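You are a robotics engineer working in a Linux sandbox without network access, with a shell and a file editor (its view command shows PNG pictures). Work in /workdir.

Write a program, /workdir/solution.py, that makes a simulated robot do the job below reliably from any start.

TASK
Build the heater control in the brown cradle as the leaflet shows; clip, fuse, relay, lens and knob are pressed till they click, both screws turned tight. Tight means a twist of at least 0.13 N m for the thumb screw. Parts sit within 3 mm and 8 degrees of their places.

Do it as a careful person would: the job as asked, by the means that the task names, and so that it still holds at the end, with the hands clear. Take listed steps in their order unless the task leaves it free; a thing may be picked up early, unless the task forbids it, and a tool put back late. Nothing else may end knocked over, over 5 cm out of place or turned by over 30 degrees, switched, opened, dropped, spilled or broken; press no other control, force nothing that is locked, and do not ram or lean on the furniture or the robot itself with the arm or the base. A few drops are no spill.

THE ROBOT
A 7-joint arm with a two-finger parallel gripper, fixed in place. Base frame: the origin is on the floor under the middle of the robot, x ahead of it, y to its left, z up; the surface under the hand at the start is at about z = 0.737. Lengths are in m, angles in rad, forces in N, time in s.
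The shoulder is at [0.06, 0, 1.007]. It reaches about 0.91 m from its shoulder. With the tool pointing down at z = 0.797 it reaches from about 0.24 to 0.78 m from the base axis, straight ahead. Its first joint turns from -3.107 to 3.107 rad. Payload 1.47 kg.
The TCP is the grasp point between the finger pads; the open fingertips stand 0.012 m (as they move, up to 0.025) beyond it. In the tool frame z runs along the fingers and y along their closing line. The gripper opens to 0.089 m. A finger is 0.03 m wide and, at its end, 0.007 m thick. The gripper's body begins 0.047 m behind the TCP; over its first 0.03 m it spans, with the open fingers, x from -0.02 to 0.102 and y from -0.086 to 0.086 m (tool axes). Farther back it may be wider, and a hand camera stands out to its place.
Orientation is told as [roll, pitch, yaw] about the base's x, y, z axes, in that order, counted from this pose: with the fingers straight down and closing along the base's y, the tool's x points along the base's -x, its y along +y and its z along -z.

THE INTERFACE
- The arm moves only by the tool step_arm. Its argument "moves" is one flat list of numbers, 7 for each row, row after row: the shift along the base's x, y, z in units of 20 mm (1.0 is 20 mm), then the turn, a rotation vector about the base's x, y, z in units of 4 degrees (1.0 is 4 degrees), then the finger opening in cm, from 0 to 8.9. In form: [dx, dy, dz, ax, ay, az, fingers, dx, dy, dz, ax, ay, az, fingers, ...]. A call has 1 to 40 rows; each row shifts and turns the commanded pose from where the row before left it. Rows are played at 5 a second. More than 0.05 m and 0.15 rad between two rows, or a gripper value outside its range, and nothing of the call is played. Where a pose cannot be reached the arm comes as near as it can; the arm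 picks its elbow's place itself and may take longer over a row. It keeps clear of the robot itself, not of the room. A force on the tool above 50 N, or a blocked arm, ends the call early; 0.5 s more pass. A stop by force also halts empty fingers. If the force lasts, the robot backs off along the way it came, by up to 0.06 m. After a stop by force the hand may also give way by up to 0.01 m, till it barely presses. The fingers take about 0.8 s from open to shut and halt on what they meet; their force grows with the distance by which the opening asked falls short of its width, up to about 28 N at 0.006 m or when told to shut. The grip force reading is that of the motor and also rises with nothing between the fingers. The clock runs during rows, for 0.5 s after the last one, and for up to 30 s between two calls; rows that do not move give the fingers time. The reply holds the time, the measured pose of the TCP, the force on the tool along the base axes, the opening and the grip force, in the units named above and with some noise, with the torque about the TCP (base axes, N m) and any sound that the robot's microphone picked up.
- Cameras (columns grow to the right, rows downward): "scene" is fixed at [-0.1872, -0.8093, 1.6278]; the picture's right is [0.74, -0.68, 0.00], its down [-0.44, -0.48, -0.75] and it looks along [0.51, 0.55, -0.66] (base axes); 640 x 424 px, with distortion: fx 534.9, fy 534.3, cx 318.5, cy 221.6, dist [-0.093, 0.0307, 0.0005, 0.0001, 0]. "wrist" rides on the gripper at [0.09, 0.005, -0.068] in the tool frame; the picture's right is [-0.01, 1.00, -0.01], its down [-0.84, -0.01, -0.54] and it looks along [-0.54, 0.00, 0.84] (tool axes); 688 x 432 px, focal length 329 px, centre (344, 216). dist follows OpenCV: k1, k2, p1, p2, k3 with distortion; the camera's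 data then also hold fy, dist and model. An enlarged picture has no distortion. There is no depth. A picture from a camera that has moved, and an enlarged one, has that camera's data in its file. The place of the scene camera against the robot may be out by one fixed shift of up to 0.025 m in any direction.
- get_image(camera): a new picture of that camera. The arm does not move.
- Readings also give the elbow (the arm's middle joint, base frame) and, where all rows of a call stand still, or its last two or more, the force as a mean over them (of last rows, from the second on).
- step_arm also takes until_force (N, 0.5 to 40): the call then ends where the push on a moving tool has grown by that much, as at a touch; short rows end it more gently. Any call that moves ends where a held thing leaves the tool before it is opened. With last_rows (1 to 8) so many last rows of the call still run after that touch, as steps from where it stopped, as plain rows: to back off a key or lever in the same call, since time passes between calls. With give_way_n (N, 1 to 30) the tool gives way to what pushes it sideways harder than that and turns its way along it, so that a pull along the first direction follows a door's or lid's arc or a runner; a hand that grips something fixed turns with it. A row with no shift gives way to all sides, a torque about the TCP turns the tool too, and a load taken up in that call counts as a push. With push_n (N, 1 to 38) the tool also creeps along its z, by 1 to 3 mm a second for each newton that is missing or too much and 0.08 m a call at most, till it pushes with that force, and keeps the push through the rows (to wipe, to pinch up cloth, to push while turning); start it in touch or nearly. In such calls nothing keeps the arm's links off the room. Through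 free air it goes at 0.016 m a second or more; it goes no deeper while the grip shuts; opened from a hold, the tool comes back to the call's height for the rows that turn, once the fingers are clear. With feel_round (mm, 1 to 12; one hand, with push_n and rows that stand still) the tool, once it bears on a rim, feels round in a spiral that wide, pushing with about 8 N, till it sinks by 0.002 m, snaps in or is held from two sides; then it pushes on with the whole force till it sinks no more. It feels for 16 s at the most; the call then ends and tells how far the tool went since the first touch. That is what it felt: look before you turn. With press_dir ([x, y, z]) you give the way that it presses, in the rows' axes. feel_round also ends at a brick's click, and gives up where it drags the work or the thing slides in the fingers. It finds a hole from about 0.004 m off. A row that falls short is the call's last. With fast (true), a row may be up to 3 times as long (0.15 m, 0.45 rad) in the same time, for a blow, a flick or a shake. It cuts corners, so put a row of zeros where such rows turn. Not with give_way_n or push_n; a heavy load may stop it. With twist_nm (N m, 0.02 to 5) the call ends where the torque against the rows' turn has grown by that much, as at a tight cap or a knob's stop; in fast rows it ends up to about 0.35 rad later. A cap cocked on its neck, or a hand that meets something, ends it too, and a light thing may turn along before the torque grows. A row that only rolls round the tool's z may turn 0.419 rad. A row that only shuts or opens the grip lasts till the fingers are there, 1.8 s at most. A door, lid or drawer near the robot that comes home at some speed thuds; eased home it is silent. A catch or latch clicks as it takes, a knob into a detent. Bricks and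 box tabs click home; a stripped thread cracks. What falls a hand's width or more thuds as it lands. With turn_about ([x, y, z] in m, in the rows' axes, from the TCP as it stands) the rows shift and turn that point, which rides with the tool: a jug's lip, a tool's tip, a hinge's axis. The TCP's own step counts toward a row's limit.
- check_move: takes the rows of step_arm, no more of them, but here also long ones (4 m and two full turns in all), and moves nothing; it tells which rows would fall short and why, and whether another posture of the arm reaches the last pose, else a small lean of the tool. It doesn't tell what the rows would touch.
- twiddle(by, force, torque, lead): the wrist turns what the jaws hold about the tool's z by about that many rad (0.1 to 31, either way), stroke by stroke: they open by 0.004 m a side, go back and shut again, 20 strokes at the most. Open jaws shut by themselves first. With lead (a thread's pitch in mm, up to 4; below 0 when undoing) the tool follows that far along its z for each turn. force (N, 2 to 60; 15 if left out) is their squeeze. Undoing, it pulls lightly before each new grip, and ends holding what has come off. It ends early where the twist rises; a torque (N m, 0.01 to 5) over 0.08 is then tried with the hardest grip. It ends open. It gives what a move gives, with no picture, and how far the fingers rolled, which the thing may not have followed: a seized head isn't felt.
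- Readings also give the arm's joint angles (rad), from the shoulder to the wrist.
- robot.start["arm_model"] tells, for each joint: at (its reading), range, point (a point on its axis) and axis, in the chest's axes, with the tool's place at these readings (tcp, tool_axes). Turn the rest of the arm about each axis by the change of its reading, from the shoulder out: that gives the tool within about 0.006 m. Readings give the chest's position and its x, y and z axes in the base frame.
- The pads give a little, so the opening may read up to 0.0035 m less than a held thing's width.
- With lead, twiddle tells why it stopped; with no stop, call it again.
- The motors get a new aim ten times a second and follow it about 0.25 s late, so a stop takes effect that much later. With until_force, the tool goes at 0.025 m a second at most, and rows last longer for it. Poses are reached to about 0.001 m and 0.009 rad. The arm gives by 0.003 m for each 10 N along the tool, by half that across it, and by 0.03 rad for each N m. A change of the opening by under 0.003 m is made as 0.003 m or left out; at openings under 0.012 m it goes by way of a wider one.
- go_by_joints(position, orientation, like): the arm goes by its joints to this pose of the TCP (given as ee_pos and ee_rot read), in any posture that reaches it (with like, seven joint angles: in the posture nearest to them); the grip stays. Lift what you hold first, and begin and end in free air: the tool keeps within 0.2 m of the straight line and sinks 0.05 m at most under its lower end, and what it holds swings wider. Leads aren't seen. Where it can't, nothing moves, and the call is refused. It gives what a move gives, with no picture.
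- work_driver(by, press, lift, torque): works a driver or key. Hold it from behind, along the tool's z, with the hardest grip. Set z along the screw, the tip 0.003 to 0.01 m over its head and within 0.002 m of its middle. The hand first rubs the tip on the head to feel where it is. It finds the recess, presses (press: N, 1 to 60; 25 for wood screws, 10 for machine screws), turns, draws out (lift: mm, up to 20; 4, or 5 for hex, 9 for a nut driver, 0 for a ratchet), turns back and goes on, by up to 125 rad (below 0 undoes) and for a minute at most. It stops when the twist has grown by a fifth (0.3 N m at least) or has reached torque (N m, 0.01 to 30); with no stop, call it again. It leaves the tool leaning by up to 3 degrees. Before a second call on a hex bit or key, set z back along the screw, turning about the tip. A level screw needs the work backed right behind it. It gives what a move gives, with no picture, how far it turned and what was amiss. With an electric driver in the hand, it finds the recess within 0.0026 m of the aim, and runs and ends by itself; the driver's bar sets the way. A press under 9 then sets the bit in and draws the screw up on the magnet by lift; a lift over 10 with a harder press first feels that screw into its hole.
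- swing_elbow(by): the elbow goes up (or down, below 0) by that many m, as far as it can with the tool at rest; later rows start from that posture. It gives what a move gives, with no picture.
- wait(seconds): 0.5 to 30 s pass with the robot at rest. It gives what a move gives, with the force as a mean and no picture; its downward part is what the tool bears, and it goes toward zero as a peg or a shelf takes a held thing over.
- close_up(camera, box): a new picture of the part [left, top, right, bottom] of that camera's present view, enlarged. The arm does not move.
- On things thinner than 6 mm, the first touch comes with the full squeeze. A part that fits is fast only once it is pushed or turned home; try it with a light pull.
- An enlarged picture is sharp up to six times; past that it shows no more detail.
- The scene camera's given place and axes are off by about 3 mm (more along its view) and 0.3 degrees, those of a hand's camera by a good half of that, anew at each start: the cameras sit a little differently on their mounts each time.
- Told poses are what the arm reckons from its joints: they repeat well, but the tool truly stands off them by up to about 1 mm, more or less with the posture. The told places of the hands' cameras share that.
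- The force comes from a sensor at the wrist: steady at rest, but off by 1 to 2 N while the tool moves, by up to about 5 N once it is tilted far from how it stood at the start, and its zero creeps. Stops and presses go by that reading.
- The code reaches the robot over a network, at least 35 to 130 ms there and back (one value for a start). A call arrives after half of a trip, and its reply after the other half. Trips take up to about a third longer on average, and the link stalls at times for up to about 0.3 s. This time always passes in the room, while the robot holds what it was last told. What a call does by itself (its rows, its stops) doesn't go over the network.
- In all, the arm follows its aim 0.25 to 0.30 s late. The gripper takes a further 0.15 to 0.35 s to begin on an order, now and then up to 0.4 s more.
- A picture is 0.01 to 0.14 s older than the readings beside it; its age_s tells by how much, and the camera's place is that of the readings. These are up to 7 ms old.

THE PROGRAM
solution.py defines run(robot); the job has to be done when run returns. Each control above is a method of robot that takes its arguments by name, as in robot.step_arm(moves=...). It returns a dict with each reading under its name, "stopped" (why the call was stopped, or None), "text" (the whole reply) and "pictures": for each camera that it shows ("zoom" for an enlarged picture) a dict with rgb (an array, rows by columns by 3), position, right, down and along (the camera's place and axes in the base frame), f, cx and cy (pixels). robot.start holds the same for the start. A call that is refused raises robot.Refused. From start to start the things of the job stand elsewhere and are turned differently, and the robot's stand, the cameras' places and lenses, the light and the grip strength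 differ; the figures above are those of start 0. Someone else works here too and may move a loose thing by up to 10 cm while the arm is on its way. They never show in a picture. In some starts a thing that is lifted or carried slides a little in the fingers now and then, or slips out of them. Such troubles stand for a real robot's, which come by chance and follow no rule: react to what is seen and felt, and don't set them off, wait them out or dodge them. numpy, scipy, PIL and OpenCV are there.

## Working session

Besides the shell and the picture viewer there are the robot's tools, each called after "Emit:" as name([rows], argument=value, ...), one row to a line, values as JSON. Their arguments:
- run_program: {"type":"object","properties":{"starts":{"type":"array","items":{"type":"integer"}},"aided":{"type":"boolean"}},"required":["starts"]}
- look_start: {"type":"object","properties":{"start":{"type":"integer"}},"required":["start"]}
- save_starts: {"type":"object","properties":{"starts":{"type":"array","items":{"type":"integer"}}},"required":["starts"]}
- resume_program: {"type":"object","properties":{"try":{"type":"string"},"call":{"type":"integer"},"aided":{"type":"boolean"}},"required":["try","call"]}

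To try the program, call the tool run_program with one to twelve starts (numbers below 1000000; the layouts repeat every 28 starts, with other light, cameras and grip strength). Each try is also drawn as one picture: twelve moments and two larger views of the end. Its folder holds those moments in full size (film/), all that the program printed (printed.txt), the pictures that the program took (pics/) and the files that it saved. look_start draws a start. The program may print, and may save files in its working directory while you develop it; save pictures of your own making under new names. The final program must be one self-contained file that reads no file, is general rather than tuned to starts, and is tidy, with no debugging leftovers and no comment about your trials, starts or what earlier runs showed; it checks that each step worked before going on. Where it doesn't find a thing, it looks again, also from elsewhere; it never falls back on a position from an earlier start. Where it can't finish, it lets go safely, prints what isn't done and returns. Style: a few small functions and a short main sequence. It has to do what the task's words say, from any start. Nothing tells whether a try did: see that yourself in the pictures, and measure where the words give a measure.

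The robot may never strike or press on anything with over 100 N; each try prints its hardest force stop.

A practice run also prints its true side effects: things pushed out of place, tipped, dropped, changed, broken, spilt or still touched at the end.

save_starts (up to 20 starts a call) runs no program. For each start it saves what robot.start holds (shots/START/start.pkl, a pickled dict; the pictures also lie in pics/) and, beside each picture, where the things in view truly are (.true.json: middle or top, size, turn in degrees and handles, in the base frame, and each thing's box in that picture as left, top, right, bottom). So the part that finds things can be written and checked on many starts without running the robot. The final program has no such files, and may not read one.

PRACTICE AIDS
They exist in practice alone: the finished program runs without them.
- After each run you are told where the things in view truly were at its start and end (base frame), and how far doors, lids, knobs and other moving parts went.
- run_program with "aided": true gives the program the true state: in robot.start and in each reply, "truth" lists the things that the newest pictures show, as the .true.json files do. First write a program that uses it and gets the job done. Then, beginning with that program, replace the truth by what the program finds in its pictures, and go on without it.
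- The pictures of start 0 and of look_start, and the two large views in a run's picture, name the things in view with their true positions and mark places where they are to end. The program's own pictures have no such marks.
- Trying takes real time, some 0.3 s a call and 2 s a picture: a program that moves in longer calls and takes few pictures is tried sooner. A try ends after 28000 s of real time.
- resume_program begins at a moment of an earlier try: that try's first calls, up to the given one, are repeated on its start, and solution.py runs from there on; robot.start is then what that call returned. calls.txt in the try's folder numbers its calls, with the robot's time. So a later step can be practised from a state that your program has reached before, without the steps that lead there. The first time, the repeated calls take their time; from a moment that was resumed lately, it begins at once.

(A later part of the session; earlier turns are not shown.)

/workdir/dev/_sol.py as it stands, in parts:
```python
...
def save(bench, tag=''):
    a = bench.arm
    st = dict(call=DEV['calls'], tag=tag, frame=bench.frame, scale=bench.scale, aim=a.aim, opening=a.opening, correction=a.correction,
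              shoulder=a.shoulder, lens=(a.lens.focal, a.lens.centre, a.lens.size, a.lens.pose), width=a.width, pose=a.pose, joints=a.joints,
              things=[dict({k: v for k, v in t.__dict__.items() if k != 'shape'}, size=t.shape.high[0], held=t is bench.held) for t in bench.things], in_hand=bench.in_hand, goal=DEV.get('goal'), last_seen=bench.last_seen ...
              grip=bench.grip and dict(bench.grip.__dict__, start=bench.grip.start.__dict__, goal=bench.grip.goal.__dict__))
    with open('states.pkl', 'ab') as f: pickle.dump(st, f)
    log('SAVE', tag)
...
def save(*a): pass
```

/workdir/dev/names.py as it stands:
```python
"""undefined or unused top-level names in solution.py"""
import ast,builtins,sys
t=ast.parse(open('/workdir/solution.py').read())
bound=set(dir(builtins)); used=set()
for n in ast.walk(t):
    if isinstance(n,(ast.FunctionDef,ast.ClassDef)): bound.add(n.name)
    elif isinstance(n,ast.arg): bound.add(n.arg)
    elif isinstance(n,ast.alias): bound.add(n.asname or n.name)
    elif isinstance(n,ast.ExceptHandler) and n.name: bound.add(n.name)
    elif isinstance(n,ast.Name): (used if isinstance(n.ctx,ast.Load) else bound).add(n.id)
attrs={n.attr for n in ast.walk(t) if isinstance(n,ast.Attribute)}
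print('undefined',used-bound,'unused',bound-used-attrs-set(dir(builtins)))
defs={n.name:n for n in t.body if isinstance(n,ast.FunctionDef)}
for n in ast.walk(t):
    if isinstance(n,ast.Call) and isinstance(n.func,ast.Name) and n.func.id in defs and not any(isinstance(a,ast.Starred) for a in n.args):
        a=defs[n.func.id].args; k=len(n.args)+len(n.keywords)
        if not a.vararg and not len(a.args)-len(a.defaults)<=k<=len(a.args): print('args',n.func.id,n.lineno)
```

```bash
cd /workdir/dev; cat build.sh; ./build.sh final; python3 names.py; wc -l ../solution.py; diff ../solution.py final_a.py; grep -n -i -E "DEV|debug|imwrite|open\(|truth|pickle|start [0-9]|run [0-9]" ../solution.py
```

```text
#!/bin/bash
# build.sh [extra files...] : development build;  build.sh final : the finished program
cd /workdir
if [ "$1" = final ]; then cat dev/src/*.py | grep -v '#DEV' > solution.py; else cat dev/src/*.py dev/hook.py "$@" > solution.py; fi
python3 -c "import ast;ast.parse(open('solution.py').read())" && wc -l solution.py
2133 solution.py
undefined set() unused {'run', '_', 'pose_key', '__init__'}
2133 ../solution.py
1514d1513
< ELBOW_ROOM = 465    # how far from the shoulder the hand must be to lean steeply
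1650c1649
<     border, nearest = (thing.shape.radius + 15, 370) if thing.shape.radius > 50 else (60, ELBOW_ROOM)
---
>     border = max(60, thing.shape.radius + 15)
1653,1654c1652
<     distances = length((spots - bench.arm.shoulder)[:, :2])
<     spots = spots[(nearest < distances) & (distances < 630)]
---
>     spots = spots[np.abs(length((spots - bench.arm.shoulder)[:, :2]) - 500) < 130]
1680c1678
<         goals = sum(free_places(bench, thing, unit(rest + slope * up)), [])
---
>         goals = sum(itertools.islice(free_places(bench, thing, unit(rest + slope * up)), 3), [])
```

Emit:
run_program(starts=[315,303,304,305,306,307,308,309,310,311,312,313])

```text
start 315: the program ran to its end; ended at 1634 s after 832 calls; force stops 0; side effects: none; picture: runs/053_start315/film.png
truly, at the start (base frame, m): grey chassis middle [0.404, 0.578, 0.752], turned 103.0 degrees; ceramic terminal block middle [0.341, 0.405, 0.741], turned -137.0 degrees; brass terminal middle [0.469, 0.111, 0.745], turned -116.0 degrees; brass terminal middle [0.615, 0.358, 0.745], turned 28.0 degrees; brass terminal middle [0.432, 0.319, 0.756], turned -58.0 degrees; bimetal cut-out middle [0.433, 0.254, 0.743], turned 77.0 degrees; yellow capacitor middle [0.26, 0.642, 0.744], turned -119.0 degrees; cord grommet middle [0.5, 0.471, 0.743], turned -80.0 degrees; cord grommet middle [0.212, 0.524, 0.743], turned -41.0 degrees; neon lamp middle [0.728, 0.096, 0.747], turned 79.0 degrees; white cam spindle middle [0.175, 0.576, 0.76], turned 153.0 degrees; green reset plunger middle [0.604, 0.094, 0.763], turned -49.0 degrees; cream cover middle [0.798, 0.11, 0.748], turned -55.0 degrees; copper saddle clip middle [0.264, 0.345, 0.74], turned -118.0 degrees; red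 fuse carrier middle [0.318, 0.312, 0.739], turned 34.0 degrees; blue relay middle [0.512, 0.419, 0.743], turned -145.0 degrees
truly, at the end (base frame, m): grey chassis middle [0.483, 0.316, 0.758], turned -49.0 degrees; cord grommet middle [0.543, 0.248, 0.753], turned -48.0 degrees; green reset plunger middle [0.424, 0.359, 0.765], turned 6.0 degrees; cream cover middle [0.483, 0.316, 0.766], turned -49.0 degrees; thumb screw middle [0.45, 0.382, 0.782], turned -110.0 degrees; thumb screw middle [0.517, 0.251, 0.782], turned 35.0 degrees; amber lens middle [0.541, 0.273, 0.784], turned -101.0 degrees; dial knob middle [0.513, 0.282, 0.792], turned -49.0 degrees
terminal: the arm stopped on its way (stopped in row 9: the held thing left the tool; the commanded pose is now the measured one)
screw: the arm stopped: stopped in row 5: the held thing left the tool; the commanded pose is now the measured one

start 303: the program ran to its end; ended at 1497 s after 762 calls; force stops 0; side effects: none; picture: runs/053_start303/film.png
truly, at the start (base frame, m): grey chassis middle [0.256, 0.515, 0.76], turned 138.0 degrees; ceramic terminal block middle [0.335, 0.099, 0.748], turned 65.0 degrees; brass terminal middle [0.288, 0.184, 0.752], turned -170.0 degrees; brass terminal middle [0.555, 0.082, 0.752], turned 118.0 degrees; brass terminal middle [0.609, 0.229, 0.752], turned -48.0 degrees; bimetal cut-out middle [0.519, 0.381, 0.751], turned -160.0 degrees; yellow capacitor middle [0.076, 0.422, 0.751], turned 14.0 degrees; cord grommet middle [0.117, 0.381, 0.751], turned -123.0 degrees; cord grommet middle [0.183, 0.48, 0.751], turned 138.0 degrees; neon lamp middle [0.587, 0.219, 0.754], turned -170.0 degrees; white cam spindle middle [0.279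, 0.38, 0.769], turned -21.0 degrees; green reset plunger middle [0.546, 0.035, 0.772], turned -48.0 degrees; cream cover middle [0.721, 0.082, 0.756], turned -174.0 degrees; copper saddle clip middle [0.215, 0.308, 0.748], turned 63.0 degrees; red fuse carrier middle [0.186, 0.398, 0.747], turned 118.0 degrees; blue relay middle [0.4, 0.51, 0.751], turned 29.0 degrees
truly, at the end (base frame, m): grey chassis middle [0.424, 0.254, 0.767], turned -48.0 degrees; cord grommet middle [0.487, 0.183, 0.761], turned -48.0 degrees; green reset plunger middle [0.362, 0.299, 0.774], turned 2.0 degrees; cream cover middle [0.424, 0.255, 0.775], turned -48.0 degrees; thumb screw middle [0.459, 0.186, 0.791], turned -25.0 degrees; thumb screw middle [0.388, 0.323, 0.791], turned 148.0 degrees; amber lens middle [0.485, 0.21, 0.794], turned 32.0 degrees; dial knob middle [0.455, 0.219, 0.802], turned -48.0 degrees; heater control leaflet middle [0.629, 0.496, 0.874], turned -42.0 degrees

start 304: the program ran to its end; ended at 1490 s after 795 calls; force stops 0; side effects: none; picture: runs/053_start304/film.png
truly, at the start (base frame, m): grey chassis middle [0.628, 0.206, 0.765], turned 79.0 degrees; ceramic terminal block middle [0.234, 0.648, 0.754], turned 62.0 degrees; brass terminal middle [0.631, 0.348, 0.758], turned 130.0 degrees; brass terminal middle [0.504, 0.402, 0.758], turned 38.0 degrees; brass terminal middle [0.692, 0.097, 0.758], turned -125.0 degrees; bimetal cut-out middle [0.463, 0.508, 0.756], turned 72.0 degrees; yellow capacitor middle [0.475, 0.409, 0.757], turned 96.0 degrees; cord grommet middle [0.19, 0.337, 0.756], turned -125.0 degrees; cord grommet middle [0.417, 0.248, 0.756], turned 108.0 degrees; neon lamp middle [0.553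, -0.064, 0.76], turned -111.0 degrees; white cam spindle middle [0.329, 0.725, 0.773], turned 103.0 degrees; green reset plunger middle [0.555, 0.122, 0.776], turned -48.0 degrees; cream cover middle [0.142, 0.462, 0.761], turned -43.0 degrees; copper saddle clip middle [0.026, 0.607, 0.754], turned -158.0 degrees; red fuse carrier middle [0.425, 0.577, 0.753], turned 160.0 degrees; blue relay middle [0.276, 0.309, 0.756], turned -57.0 degrees
truly, at the end (base frame, m): grey chassis middle [0.43, 0.345, 0.771], turned -48.0 degrees; cord grommet middle [0.489, 0.28, 0.766], turned -48.0 degrees; green reset plunger middle [0.372, 0.385, 0.777], turned 17.0 degrees; cream cover middle [0.43, 0.345, 0.779], turned -48.0 degrees; thumb screw middle [0.464, 0.282, 0.794], turned 15.0 degrees; thumb screw middle [0.396, 0.407, 0.794], turned -103.0 degrees; amber lens middle [0.486, 0.304, 0.796], turned 69.0 degrees; dial knob middle [0.459, 0.312, 0.804], turned -48.0 degrees

start 305: the program ran to its end; ended at 1496 s after 760 calls; force stops 0; side effects: none; picture: runs/053_start305/film.png
truly, at the start (base frame, m): grey chassis middle [0.108, 0.73, 0.751], turned 99.0 degrees; ceramic terminal block middle [-0.15, 0.598, 0.739], turned 158.0 degrees; brass terminal middle [0.332, 0.193, 0.743], turned -33.0 degrees; brass terminal middle [0.562, 0.111, 0.743], turned -164.0 degrees; brass terminal middle [0.213, 0.334, 0.743], turned 24.0 degrees; bimetal cut-out middle [0.157, 0.49, 0.742], turned -125.0 degrees; yellow capacitor middle [0.011, 0.662, 0.742], turned 180.0 degrees; cord grommet middle [0.055, 0.456, 0.742], turned -109.0 degrees; cord grommet middle [0.232, 0.562, 0.742], turned -38.0 degrees; neon lamp middle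 [0.528, 0.08, 0.745], turned -23.0 degrees; white cam spindle middle [-0.1, 0.58, 0.759], turned -94.0 degrees; green reset plunger middle [0.477, 0.232, 0.762], turned -40.0 degrees; cream cover middle [0.611, 0.303, 0.746], turned 6.0 degrees; copper saddle clip middle [0.47, 0.511, 0.739], turned 4.0 degrees; red fuse carrier middle [-0.001, 0.562, 0.738], turned 122.0 degrees; blue relay middle [0.321, 0.546, 0.742], turned -63.0 degrees
truly, at the end (base frame, m): grey chassis middle [0.322, 0.432, 0.757], turned -40.0 degrees; cord grommet middle [0.393, 0.373, 0.752], turned -39.0 degrees; green reset plunger middle [0.256, 0.466, 0.764], turned -14.0 degrees; cream cover middle [0.322, 0.432, 0.765], turned -40.0 degrees; thumb screw middle [0.278, 0.492, 0.781], turned -110.0 degrees; thumb screw middle [0.366, 0.371, 0.781], turned -97.0 degrees; amber lens middle [0.387, 0.398, 0.783], turned 44.0 degrees; dial knob middle [0.358, 0.402, 0.791], turned -40.0 degrees
grommet: the grommet has moved
grommet: the grommet is not where it was

start 306: the program ran to its end; ended at 1588 s after 806 calls; force stops 0; side effects: none; picture: runs/053_start306/film.png
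truly, at the start (base frame, m): grey chassis middle [0.592, 0.469, 0.765], turned 138.0 degrees; ceramic terminal block middle [0.477, 0.561, 0.753], turned -178.0 degrees; brass terminal middle [0.636, 0.325, 0.757], turned 161.0 degrees; brass terminal middle [0.471, 0.313, 0.757], turned -87.0 degrees; brass terminal middle [0.451, 0.345, 0.757], turned 63.0 degrees; bimetal cut-out middle [0.313, 0.572, 0.756], turned -63.0 degrees; yellow capacitor middle [0.196, 0.484, 0.756], turned -136.0 degrees; cord grommet middle [0.175, 0.622, 0.756], turned -31.0 degrees; cord grommet middle [0.148, 0.472, 0.756], turned -81.0 degrees; white cam spindle middle [0.291, 0.481, 0.773], turned 5.0 degrees; green reset plunger middle [0.619, 0.229, 0.775], turned -39.0 degrees; cream cover middle [0.326, 0.751, 0.76], turned -88.0 degrees; copper saddle clip middle [0.408, 0.617, 0.753], turned -44.0 degrees; red fuse carrier middle [0.111, 0.541, 0.752], turned -19.0 degrees; blue relay middle [0.334, 0.335, 0.756], turned 77.0 degrees; thumb screw middle [0.428, 0.283, 0.756], turned 42.0 degrees
truly, at the end (base frame, m): grey chassis middle [0.462, 0.428, 0.771], turned -39.0 degrees; cord grommet middle [0.531, 0.372, 0.766], turned -39.0 degrees; green reset plunger middle [0.397, 0.46, 0.777], turned 5.0 degrees; cream cover middle [0.462, 0.428, 0.779], turned -39.0 degrees; thumb screw middle [0.418, 0.486, 0.794], turned 57.0 degrees; thumb screw middle [0.505, 0.37, 0.794], turned 91.0 degrees; amber lens middle [0.525, 0.396, 0.796], turned -76.0 degrees; dial knob middle [0.497, 0.4, 0.804], turned -40.0 degrees
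screw: the arm stopped on its way (stopped in row 40: the held thing left the tool; the commanded pose is now the measured one)

start 307: the program ran to its end; ended at 1576 s after 786 calls; force stops 0; side effects: none; picture: runs/053_start307/film.png
truly, at the start (base frame, m): grey chassis middle [0.598, -0.364, 0.767], turned 135.0 degrees; brass terminal middle [0.358, -0.141, 0.759], turned 19.0 degrees; brass terminal middle [0.312, 0.176, 0.759], turned -32.0 degrees; brass terminal middle [0.536, -0.187, 0.759], turned 123.0 degrees; bimetal cut-out middle [0.271, 0.371, 0.758], turned 13.0 degrees; yellow capacitor middle [0.595, 0.296, 0.758], turned 135.0 degrees; cord grommet middle [0.554, 0.057, 0.758], turned -83.0 degrees; cord grommet middle [0.357, 0.051, 0.758], turned 120.0 degrees; neon lamp middle [0.391, -0.091, 0.761], turned 56.0 degrees; white cam spindle middle [0.386, 0.253, 0.775], turned 39.0 degrees; green reset plunger middle [0.419, -0.281, 0.778], turned -87.0 degrees; cream cover middle [0.517, 0.199, 0.762], turned -101.0 degrees; copper saddle clip middle [0.293, -0.025, 0.755], turned 88.0 degrees; red fuse carrier middle [0.307, 0.039, 0.754], turned -129.0 degrees; blue relay middle [0.323, 0.354, 0.758], turned 3.0 degrees; thumb screw middle [0.305, -0.135, 0.758], turned -118.0 degrees
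truly, at the end (base frame, m): grey chassis middle [0.462, -0.031, 0.773], turned -87.0 degrees; cord grommet middle [0.466, -0.122, 0.768], turned -87.0 degrees; green reset plunger middle [0.443, 0.04, 0.78], turned -33.0 degrees; cream cover middle [0.462, -0.03, 0.781], turned -87.0 degrees; thumb screw middle [0.476, 0.042, 0.797], turned 122.0 degrees; thumb screw middle [0.448, -0.103, 0.797], turned 75.0 degrees; amber lens middle [0.48, -0.1, 0.799], turned 90.0 degrees; dial knob middle [0.464, -0.077, 0.807], turned -87.0 degrees; heater control leaflet middle [0.752, 0.018, 0.876], turned -67.0 degrees
grommet: the grommet has moved
grommet: the grommet is not where it was

start 308: the program ran to its end; ended at 1603 s after 836 calls; force stops 0; side effects: none; picture: runs/053_start308/film.png
truly, at the start (base frame, m): grey chassis middle [0.594, 0.216, 0.755], turned 2.0 degrees; ceramic terminal block middle [0.528, 0.296, 0.743], turned 50.0 degrees; brass terminal middle [0.305, -0.435, 0.748], turned -151.0 degrees; brass terminal middle [0.354, 0.001, 0.748], turned 111.0 degrees; brass terminal middle [0.509, -0.196, 0.741], turned 174.0 degrees; bimetal cut-out middle [0.416, 0.068, 0.746], turned -142.0 degrees; yellow capacitor middle [0.404, 0.164, 0.746], turned -98.0 degrees; cord grommet middle [0.426, 0.311, 0.746], turned -35.0 degrees; cord grommet middle [0.643, 0.006, 0.746], turned 21.0 degrees; neon lamp middle [0.259, -0.347, 0.75], turned -47.0 degrees; white cam spindle middle [0.367, 0.075, 0.763], turned -58.0 degrees; green reset plunger middle [0.395, -0.341, 0.766], turned -94.0 degrees; cream cover middle [0.6, -0.199, 0.751], turned 90.0 degrees; copper saddle clip middle [0.331, -0.146, 0.743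], turned 158.0 degrees; red fuse carrier middle [0.31, 0.038, 0.742], turned -134.0 degrees; blue relay middle [0.581, 0.011, 0.746], turned -11.0 degrees
truly, at the end (base frame, m): grey chassis middle [0.467, -0.098, 0.761], turned -94.0 degrees; cord grommet middle [0.461, -0.19, 0.756], turned -94.0 degrees; cord grommet middle [0.473, -0.006, 0.757], turned 87.0 degrees; green reset plunger middle [0.455, -0.024, 0.768], turned -54.0 degrees; cream cover middle [0.467, -0.098, 0.77], turned -94.0 degrees; thumb screw middle [0.444, -0.169, 0.785], turned 126.0 degrees; thumb screw middle [0.49, -0.026, 0.785], turned -153.0 degrees; amber lens middle [0.477, -0.171, 0.788], turned 120.0 degrees; dial knob middle [0.464, -0.144, 0.796], turned -94.0 degrees; heater control leaflet middle [0.785, -0.126, 0.876], turned -89.0 degrees
relay: the arm stopped on its way (stopped in row 8: the held thing left the tool; the commanded pose is now the measured one)
fuse: the arm stopped on its way (stopped in row 6: the held thing left the tool; the commanded pose is now the measured one)
screw: the arm stopped on its way (stopped in row 12: the held thing left the tool; the commanded pose is now the measured one)

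start 309: the program ran to its end; ended at 1557 s after 751 calls; force stops 0; side effects: none; picture: runs/053_start309/film.png
truly, at the start (base frame, m): grey chassis middle [0.819, 0.216, 0.764], turned -165.0 degrees; ceramic terminal block middle [0.13, 0.414, 0.751], turned 168.0 degrees; brass terminal middle [0.69, -0.033, 0.755], turned 91.0 degrees; brass terminal middle [0.335, 0.136, 0.755], turned -34.0 degrees; brass terminal middle [0.371, 0.102, 0.755], turned -170.0 degrees; bimetal cut-out middle [0.459, 0.412, 0.754], turned 20.0 degrees; yellow capacitor middle [0.377, 0.65, 0.754], turned -158.0 degrees; cord grommet middle [0.163, 0.363, 0.754], turned 26.0 degrees; cord grommet middle [0.337, 0.167, 0.754], turned -44.0 degrees; neon lamp middle [0.482, 0.462, 0.758], turned -57.0 degrees; white cam spindle middle [0.202, 0.316, 0.772], turned -125.0 degrees; green reset plunger middle [0.563, 0.094, 0.775], turned -47.0 degrees; cream cover middle [0.285, 0.522, 0.759], turned 116.0 degrees; copper saddle clip middle [0.427, 0.504, 0.751], turned 149.0 degrees; red fuse carrier middle [0.113, 0.515, 0.75], turned -11.0 degrees; blue relay middle [0.261, 0.4, 0.754], turned 25.0 degrees
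truly, at the end (base frame, m): grey chassis middle [0.436, 0.311, 0.77], turned -47.0 degrees; green reset plunger middle [0.37, 0.355, 0.777], turned 9.0 degrees; cream cover middle [0.436, 0.31, 0.779], turned -47.0 degrees; thumb screw middle [0.397, 0.38, 0.796], turned 38.0 degrees; thumb screw middle [0.474, 0.241, 0.796], turned 176.0 degrees; amber lens middle [0.5, 0.266, 0.798], turned 23.0 degrees; dial knob middle [0.469, 0.275, 0.807], turned -47.0 degrees

start 310: the program ran to its end; ended at 1593 s after 831 calls; force stops 0; side effects: none; picture: runs/053_start310/film.png
truly, at the start (base frame, m): grey chassis middle [0.368, 0.628, 0.755], turned -106.0 degrees; ceramic terminal block middle [0.204, 0.682, 0.743], turned -72.0 degrees; brass terminal middle [0.669, 0.247, 0.747], turned -142.0 degrees; brass terminal middle [0.453, 0.076, 0.747], turned 77.0 degrees; brass terminal middle [0.332, 0.25, 0.747], turned -109.0 degrees; bimetal cut-out middle [0.235, 0.568, 0.745], turned -31.0 degrees; yellow capacitor middle [0.132, 0.626, 0.746], turned 75.0 degrees; cord grommet middle [0.35, 0.313, 0.745], turned -80.0 degrees; cord grommet middle [0.267, 0.458, 0.745], turned 179.0 degrees; neon lamp middle [0.424, 0.161, 0.749], turned 96.0 degrees; white cam spindle middle [0.245, 0.36, 0.763], turned -28.0 degrees; green reset plunger middle [0.598, 0.125, 0.766], turned -52.0 degrees; cream cover middle [0.838, 0.189, 0.75], turned -77.0 degrees; copper saddle clip middle [0.472, 0.487, 0.742], turned -86.0 degrees; red fuse carrier middle [0.455, 0.534, 0.741], turned -32.0 degrees; blue relay middle [0.315, 0.434, 0.745], turned 59.0 degrees
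truly, at the end (base frame, m): grey chassis middle [0.489, 0.353, 0.761], turned -52.0 degrees; cord grommet middle [0.547, 0.28, 0.756], turned -52.0 degrees; green reset plunger middle [0.431, 0.401, 0.768], turned -74.0 degrees; cream cover middle [0.489, 0.354, 0.769], turned -52.0 degrees; thumb screw middle [0.52, 0.284, 0.785], turned -54.0 degrees; thumb screw middle [0.458, 0.422, 0.785], turned -39.0 degrees; amber lens middle [0.546, 0.306, 0.788], turned -97.0 degrees; dial knob middle [0.518, 0.316, 0.796], turned -53.0 degrees
clip: the arm stopped on its way (stopped in row 15: the held thing left the tool; the commanded pose is now the measured one)

start 311: the program ran to its end; ended at 1546 s after 811 calls; force stops 0; side effects: none; picture: runs/053_start311/film.png
truly, at the start (base frame, m): grey chassis middle [0.803, 0.348, 0.759], turned 29.0 degrees; ceramic terminal block middle [0.079, 0.496, 0.747], turned 14.0 degrees; brass terminal middle [0.339, 0.501, 0.757], turned 79.0 degrees; brass terminal middle [0.608, 0.071, 0.751], turned -114.0 degrees; brass terminal middle [0.41, 0.219, 0.751], turned -138.0 degrees; bimetal cut-out middle [0.241, 0.587, 0.75], turned 62.0 degrees; yellow capacitor middle [0.443, 0.386, 0.756], turned -57.0 degrees; cord grommet middle [0.254, 0.434, 0.75], turned -137.0 degrees; cord grommet middle [0.154, 0.472, 0.75], turned 122.0 degrees; neon lamp middle [0.665, 0.226, 0.753], turned 26.0 degrees; white cam spindle middle [0.204, 0.391, 0.767], turned 175.0 degrees; green reset plunger middle [0.549, 0.235, 0.77], turned -39.0 degrees; cream cover middle [0.214, 0.772, 0.754], turned -82.0 degrees; copper saddle clip middle [0.288, 0.578, 0.747], turned -92.0 degrees; red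 fuse carrier middle [0.21, 0.535, 0.746], turned -145.0 degrees; blue relay middle [0.329, 0.344, 0.75], turned 70.0 degrees
truly, at the end (base frame, m): grey chassis middle [0.392, 0.435, 0.765], turned -39.0 degrees; cord grommet middle [0.462, 0.378, 0.76], turned -40.0 degrees; green reset plunger middle [0.327, 0.468, 0.772], turned -39.0 degrees; cream cover middle [0.392, 0.435, 0.773], turned -39.0 degrees; thumb screw middle [0.436, 0.377, 0.788], turned 126.0 degrees; thumb screw middle [0.349, 0.494, 0.788], turned -156.0 degrees; amber lens middle [0.456, 0.402, 0.791], turned 122.0 degrees; dial knob middle [0.427, 0.406, 0.799], turned -41.0 degrees

start 312: the program ran to its end; ended at 1574 s after 771 calls; force stops 0; side effects: none; picture: runs/053_start312/film.png
truly, at the start (base frame, m): grey chassis middle [0.274, 0.715, 0.761], turned 84.0 degrees; ceramic terminal block middle [0.153, 0.577, 0.749], turned 175.0 degrees; brass terminal middle [0.584, 0.459, 0.753], turned -74.0 degrees; brass terminal middle [0.365, 0.386, 0.753], turned 152.0 degrees; brass terminal middle [0.548, 0.532, 0.753], turned -72.0 degrees; bimetal cut-out middle [0.326, 0.464, 0.752], turned 25.0 degrees; yellow capacitor middle [0.092, 0.517, 0.752], turned 149.0 degrees; cord grommet middle [0.195, 0.622, 0.752], turned 0.0 degrees; cord grommet middle [0.006, 0.603, 0.752], turned -128.0 degrees; neon lamp middle [0.652, 0.125, 0.755], turned -107.0 degrees; white cam spindle middle [0.259, 0.411, 0.768], turned 160.0 degrees; green reset plunger middle [0.57, 0.267, 0.771], turned -41.0 degrees; cream cover middle [0.646, 0.34, 0.756], turned 98.0 degrees; copper saddle clip middle [0.201, 0.539, 0.749], turned 107.0 degrees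; red fuse carrier middle [0.534, 0.489, 0.748], turned 127.0 degrees; blue relay middle [0.211, 0.473, 0.752], turned -122.0 degrees
truly, at the end (base frame, m): grey chassis middle [0.421, 0.474, 0.767], turned -41.0 degrees; cord grommet middle [0.487, 0.416, 0.762], turned -41.0 degrees; green reset plunger middle [0.359, 0.507, 0.773], turned 7.0 degrees; cream cover middle [0.421, 0.474, 0.774], turned -41.0 degrees; thumb screw middle [0.462, 0.415, 0.789], turned 177.0 degrees; thumb screw middle [0.38, 0.532, 0.789], turned -17.0 degrees; amber lens middle [0.482, 0.44, 0.791], turned -103.0 degrees; dial knob middle [0.454, 0.444, 0.799], turned -41.0 degrees
plunger: the arm stopped on its way (stopped in row 15: the held thing left the tool; the commanded pose is now the measured one)

start 313: the program ran to its end; ended at 1658 s after 801 calls; force stops 0; side effects: none; picture: runs/053_start313/film.png
truly, at the start (base frame, m): grey chassis middle [0.724, 0.323, 0.758], turned -110.0 degrees; ceramic terminal block middle [0.566, 0.283, 0.746], turned -95.0 degrees; brass terminal middle [0.355, -0.285, 0.75], turned -46.0 degrees; brass terminal middle [0.335, -0.031, 0.75], turned 71.0 degrees; brass terminal middle [0.557, -0.318, 0.75], turned 72.0 degrees; bimetal cut-out middle [0.608, 0.07, 0.748], turned -139.0 degrees; yellow capacitor middle [0.621, 0.184, 0.749], turned 179.0 degrees; cord grommet middle [0.457, -0.077, 0.748], turned -28.0 degrees; cord grommet middle [0.473, 0.059, 0.748], turned 86.0 degrees; neon lamp middle [0.711, -0.073, 0.752], turned 45.0 degrees; white cam spindle middle [0.442, 0.287, 0.767], turned 5.0 degrees; green reset plunger middle [0.484, -0.267, 0.77], turned -89.0 degrees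; cream cover middle [0.698, -0.394, 0.753], turned 163.0 degrees; copper saddle clip middle [0.601, -0.016, 0.745], turned -78.0 degrees; red fuse carrier middle [0.403, 0.184, 0.744], turned 117.0 degrees; blue relay middle [0.411, 0.231, 0.748], turned -90.0 degrees
truly, at the end (base frame, m): grey chassis middle [0.534, -0.02, 0.765], turned -89.0 degrees; cord grommet middle [0.532, 0.077, 0.759], turned 91.0 degrees; green reset plunger middle [0.516, 0.056, 0.772], turned -41.0 degrees; cream cover middle [0.535, -0.02, 0.773], turned -89.0 degrees; thumb screw middle [0.552, 0.057, 0.79], turned 155.0 degrees; thumb screw middle [0.517, -0.098, 0.79], turned -84.0 degrees; amber lens middle [0.552, -0.096, 0.793], turned 26.0 degrees; dial knob middle [0.535, -0.069, 0.801], turned -89.0 degrees
plunger: the arm stopped on its way (stopped in row 9: the held thing left the tool; the commanded pose is now the measured one)
lens: the lens is not where it was
```

View /workdir/runs/053_start308/film.png

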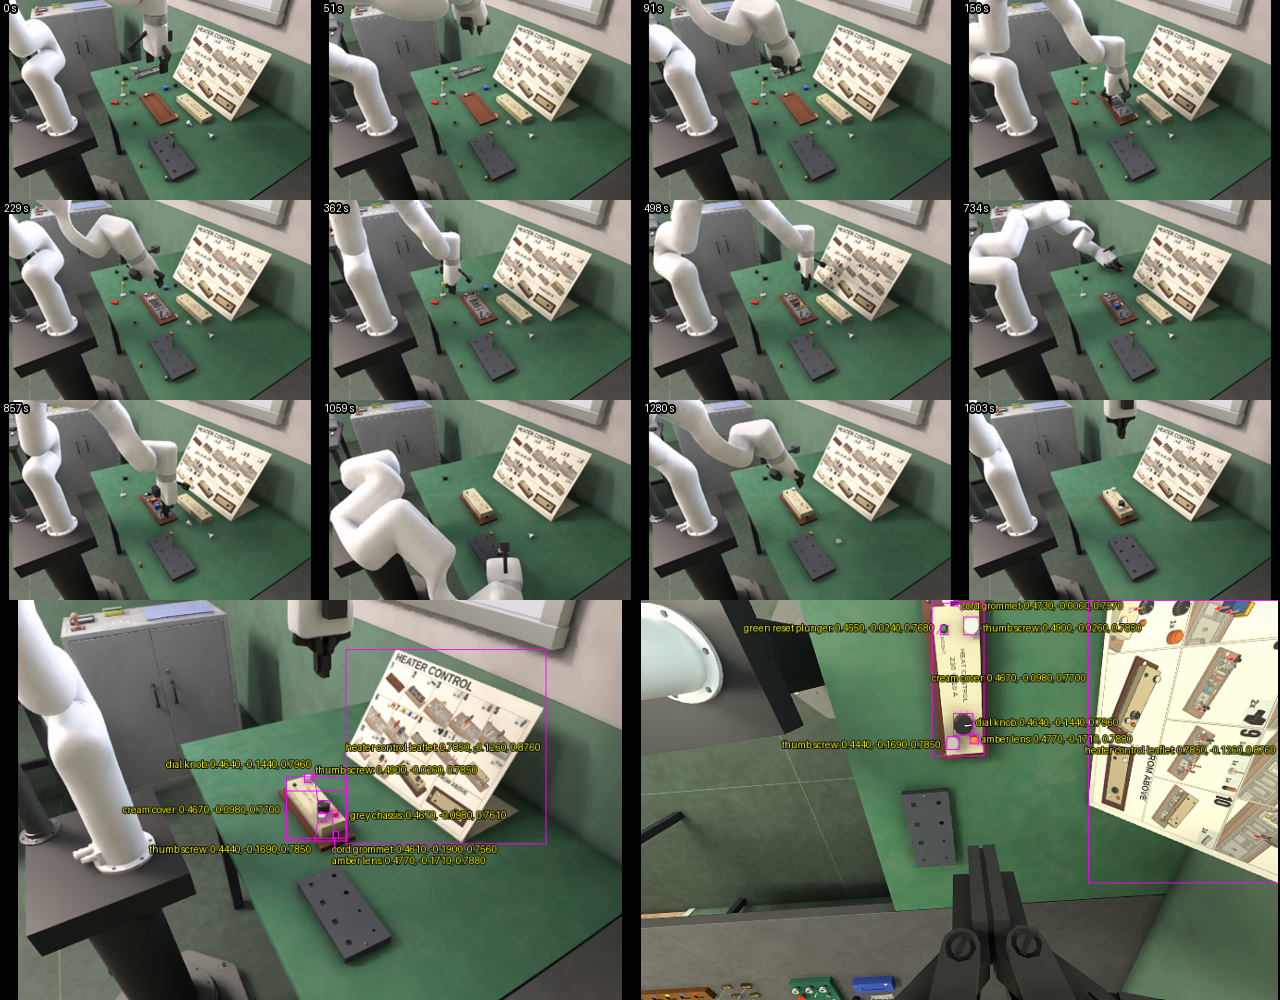

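```bash
cd /workdir; cp solution.py dev/final_b.py; for d in runs/053*; do echo "== $d"; cat $d/printed.txt; done; ls runs/053_start308; head -5 runs/053_start308/calls.txt; grep -n -i twiddle runs/053_start308/calls.txt | head
```

```text
== runs/053_start303
== runs/053_start304
== runs/053_start305
grommet: the grommet has moved
grommet: the grommet is not where it was
== runs/053_start306
screw: the arm stopped on its way (stopped in row 40: the held thing left the tool; the commanded pose is now the measured one)
== runs/053_start307
grommet: the grommet has moved
grommet: the grommet is not where it was
== runs/053_start308
relay: the arm stopped on its way (stopped in row 8: the held thing left the tool; the commanded pose is now the measured one)
fuse: the arm stopped on its way (stopped in row 6: the held thing left the tool; the commanded pose is now the measured one)
screw: the arm stopped on its way (stopped in row 12: the held thing left the tool; the commanded pose is now the measured one)
== runs/053_start309
== runs/053_start310
clip: the arm stopped on its way (stopped in row 15: the held thing left the tool; the commanded pose is now the measured one)
== runs/053_start311
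== runs/053_start312
plunger: the arm stopped on its way (stopped in row 15: the held thing left the tool; the commanded pose is now the measured one)
== runs/053_start313
plunger: the arm stopped on its way (stopped in row 9: the held thing left the tool; the commanded pose is now the measured one)
lens: the lens is not where it was
== runs/053_start315
terminal: the arm stopped on its way (stopped in row 9: the held thing left the tool; the commanded pose is now the measured one)
screw: the arm stopped: stopped in row 5: the held thing left the tool; the commanded pose is now the measured one
calls.txt
film
film.png
pics
printed.txt
solution.py
1 0.1 s get_image
2 1.7 s step_arm
3 3.0 s step_arm
4 5.8 s step_arm
5 5.9 s get_image
668:668 1104.7 s twiddle
677:677 1164.2 s twiddle
681:681 1212.3 s twiddle
684:684 1244.2 s twiddle
744:744 1367.2 s twiddle
750:750 1421.9 s twiddle
753:753 1467.9 s twiddle
758:758 1501.5 s twiddle
```

```bash
cd /workdir; cmp solution.py runs/053_start308/solution.py && echo "same file as run 053"; grep -l "Stopped" runs/053*/printed.txt; echo "-- imports / files / prints"; grep -n -E "^import|^from|open\(|print\(" solution.py; echo "-- click / twist"; grep -n -i -E "click|twiddle|twist|torque|TIGHT" solution.py; echo "-- main"; tail -70 solution.py
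```

```text
same file as run 053
-- imports / files / prints
6:import contextlib
7:import copy
8:import functools
9:import itertools
10:from dataclasses import dataclass
12:import cv2
13:import numpy as np
14:from scipy.spatial import KDTree
15:from scipy.spatial.transform import Rotation
2110:            print(f"{seat.name}: {trouble}")
2132:        print(f"Stopped, as {reason}. Not fitted: {', '.join(seat.name for seat in STEPS[fitted:])}.")
-- click / twist
278:    clicks: bool = False
292:                 (13.3, 11.8, 0, 14.7), (X,), (Y, Z, X, -Z), 2, clicks=True),
311:                 (13, 13, 2.6, 10.6), (), (Z, X, -Z), 18, clicks=True),
569:        self.robot, self.clicked = robot, False
592:        self.clicked |= "click" in reply["text"] or "snap" in reply["text"]
641:    def twiddle(self, radians):
642:        """Turns a thumb screw in, to well over what counts as tight at most; returns why it stopped early."""
643:        before, reply = self.joints[6], self.call("twiddle", by=radians, lead=0.7, torque=0.17, force=15)
657:    def untwist(self):
684:        (wrist, bend, twist), slack = self.posture(pose), slack - self.reserve
686:                and 24 - slack < bend < 140 + slack and abs(twist) < 158 + slack)
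691:        (wrist, _, twist), (last_wrist, _, last_twist) = self.posture(start), self.posture(goal)
692:        spin = wrap(heading(last_wrist) - heading(wrist)) - last_twist + twist
944:            arm.untwist()
982:    twist = 110 * np.sign(arm.wrist_turn(arm.aim))
985:        goal = shift(*place[:2], BENCH_HEIGHT + 370) @ hand_turn(azimuth + 180 - twist, 22)
995:    for end, twists in ((-70, (60, 180, 300)), (70, (300, 180, 60))):
997:        for facing in heading(point - arm.shoulder) + np.array(twists):
1053:    for twist in (50, -50, 0):
1054:        goal = shift(*apply(bench.frame, (0, 0, 370))) @ hand_turn(heading(-bench.frame[:3, 1]) + twist, 42)
1526:    twist: float
1585:def roomiest(bench, relief, poses, in_hand, width, twist, steepest=STEEPEST):
1593:        wrist, bend, new_twist = bench.arm.posture(tool)
1598:            cost += lift / 10 + abs(new_twist - twist) / 2000 + strain
1599:            stations.append(Station(cost, pose, lift, opening, new_twist))
1611:    goal = roomiest(bench, relief, goals, in_hand, width, start.twist, steepest)
1871:    """Presses on a part with the shut fingers, harder and harder, till it clicks or has sunk to its place.
1878:        return arm.clicked if thing.kind.clicks else arm.pose[2, 3] < tool[2, 3] + proud
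1892:def tighten(bench, screw):
1893:    """Turns a screw that stands in its hole, by a grip that fits its head when it is down; tells if it is tight."""
1900:        if stopped := arm.twiddle(12):
1904:    return "rose to the torque" in stopped
1917:    if proud and not any((tighten if screw else press_home)(bench, thing) for _ in range(2)):
1921:    if not (seen or screw or thing.kind.clicks):
1932:    bench.arm.twiddle(4)
1939:    arm.clicked, bench.jams, goal = False, 0, shift(z=-seat.drop) @ grip.goal.pose
1944:        home = arm.clicked if thing.kind.clicks else misfit(bench, goal)[2] < 1
2102:    bench.seat, bench.work, bench.jams, arm.clicked, arm.reserve = seat, None, 0, False, 0.0
-- main
    def sound(least, pose):
        grip = grip_to_stand(bench, thing, pose)
        return grip if grip and grip.merit > least else None

    grips = (sound(least, thing.pose) or grip_for_another(bench, thing, functools.partial(sound, least + 0.12))
             for least in (-0.15, -0.5, -np.inf))
    move_on(bench, thing, next(filter(None, grips), None))


def advance(bench):
    """Takes a part one move nearer to the seat that is next; tells whether it is there."""
    seat, thing = bench.seat, examine(bench, next_part(bench))
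    goal, stray = bench.seat_pose(seat), thing.name != seat.name

    def grip_to_fit(pose):
        goals = alike_poses(thing.kind, shift(z=seat.drop) @ goal)
        return plan_grip(bench, thing, goals, 32 if thing.shape.radius > 50 else 12, pose)

    if not stray and sits(thing, goal, 9 if thing.name == "screw" else 4 - 2.5 * bench.jams):
        secure(bench, thing, goal)
        thing.pose, thing.fixed = goal, True
    elif in_cradle(bench, thing) and not bench.lacks("chassis"):
        bench.forget(thing)
        fish_out(bench, thing.name, apply(thing.pose, thing.shape.hull(1)))
    elif stray or in_doubt(thing) and not read_marks(bench, thing):
        move_on(bench, thing, grip_for_another(bench, thing))
    elif not upright(thing):
        stand_up(bench, thing)
    elif grip := grip_to_fit(thing.pose):
        install(bench, thing, grip)
        thing.pose, thing.fixed = goal, True
    else:
        move_on(bench, thing, grip_for_another(bench, thing, grip_to_fit))
    return thing.fixed


def fit_part(bench, seat):
    arm = bench.arm
    bench.seat, bench.work, bench.jams, arm.clicked, arm.reserve = seat, None, 0, False, 0.0
    for _ in range(14):
        try:
            free_hand(bench)
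            bench.work = bench.work or picture_work(bench)
            if advance(bench):
                return
        except MISHAPS as trouble:
            print(f"{seat.name}: {trouble}")
    raise Failure(f"the {seat.name} could not be fitted")


def withdraw(arm, bench):
    """Puts down what is still held and takes the hand well clear."""
    if bench:
        with contextlib.suppress(Trouble):
            free_hand(bench)
    park(arm)


def run(robot):
    arm, bench, fitted = Arm(robot), None, 0
    try:
        bench = meet_bench(arm)
        survey(bench, lambda: len(bench.things) == len(STEPS) + 3)
        feel_level(bench)
        for seat in STEPS:
            fit_part(bench, seat)
            fitted += 1
    except (Failure, *MISHAPS) as reason:
        print(f"Stopped, as {reason}. Not fitted: {', '.join(seat.name for seat in STEPS[fitted:])}.")
    withdraw(arm, bench)
```

```bash
cd /workdir; python3 - <<'E'
from PIL import Image, ImageDraw
import glob
ds=sorted(glob.glob('runs/053_start*'))
W,H=480,300
m=Image.new('RGB',(W*4,H*3))
for i,d in enumerate(ds):
    im=Image.open(d+'/film.png').convert('RGB').crop((0,600,640,1000)).resize((W,H))
    ImageDraw.Draw(im).text((20,H-14),d[-3:],fill=(255,255,255))
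    m.paste(im,(W*(i%4),H*(i//4)))
m.save('dev/ends_053.png')
E
```

```text
(no output)
```

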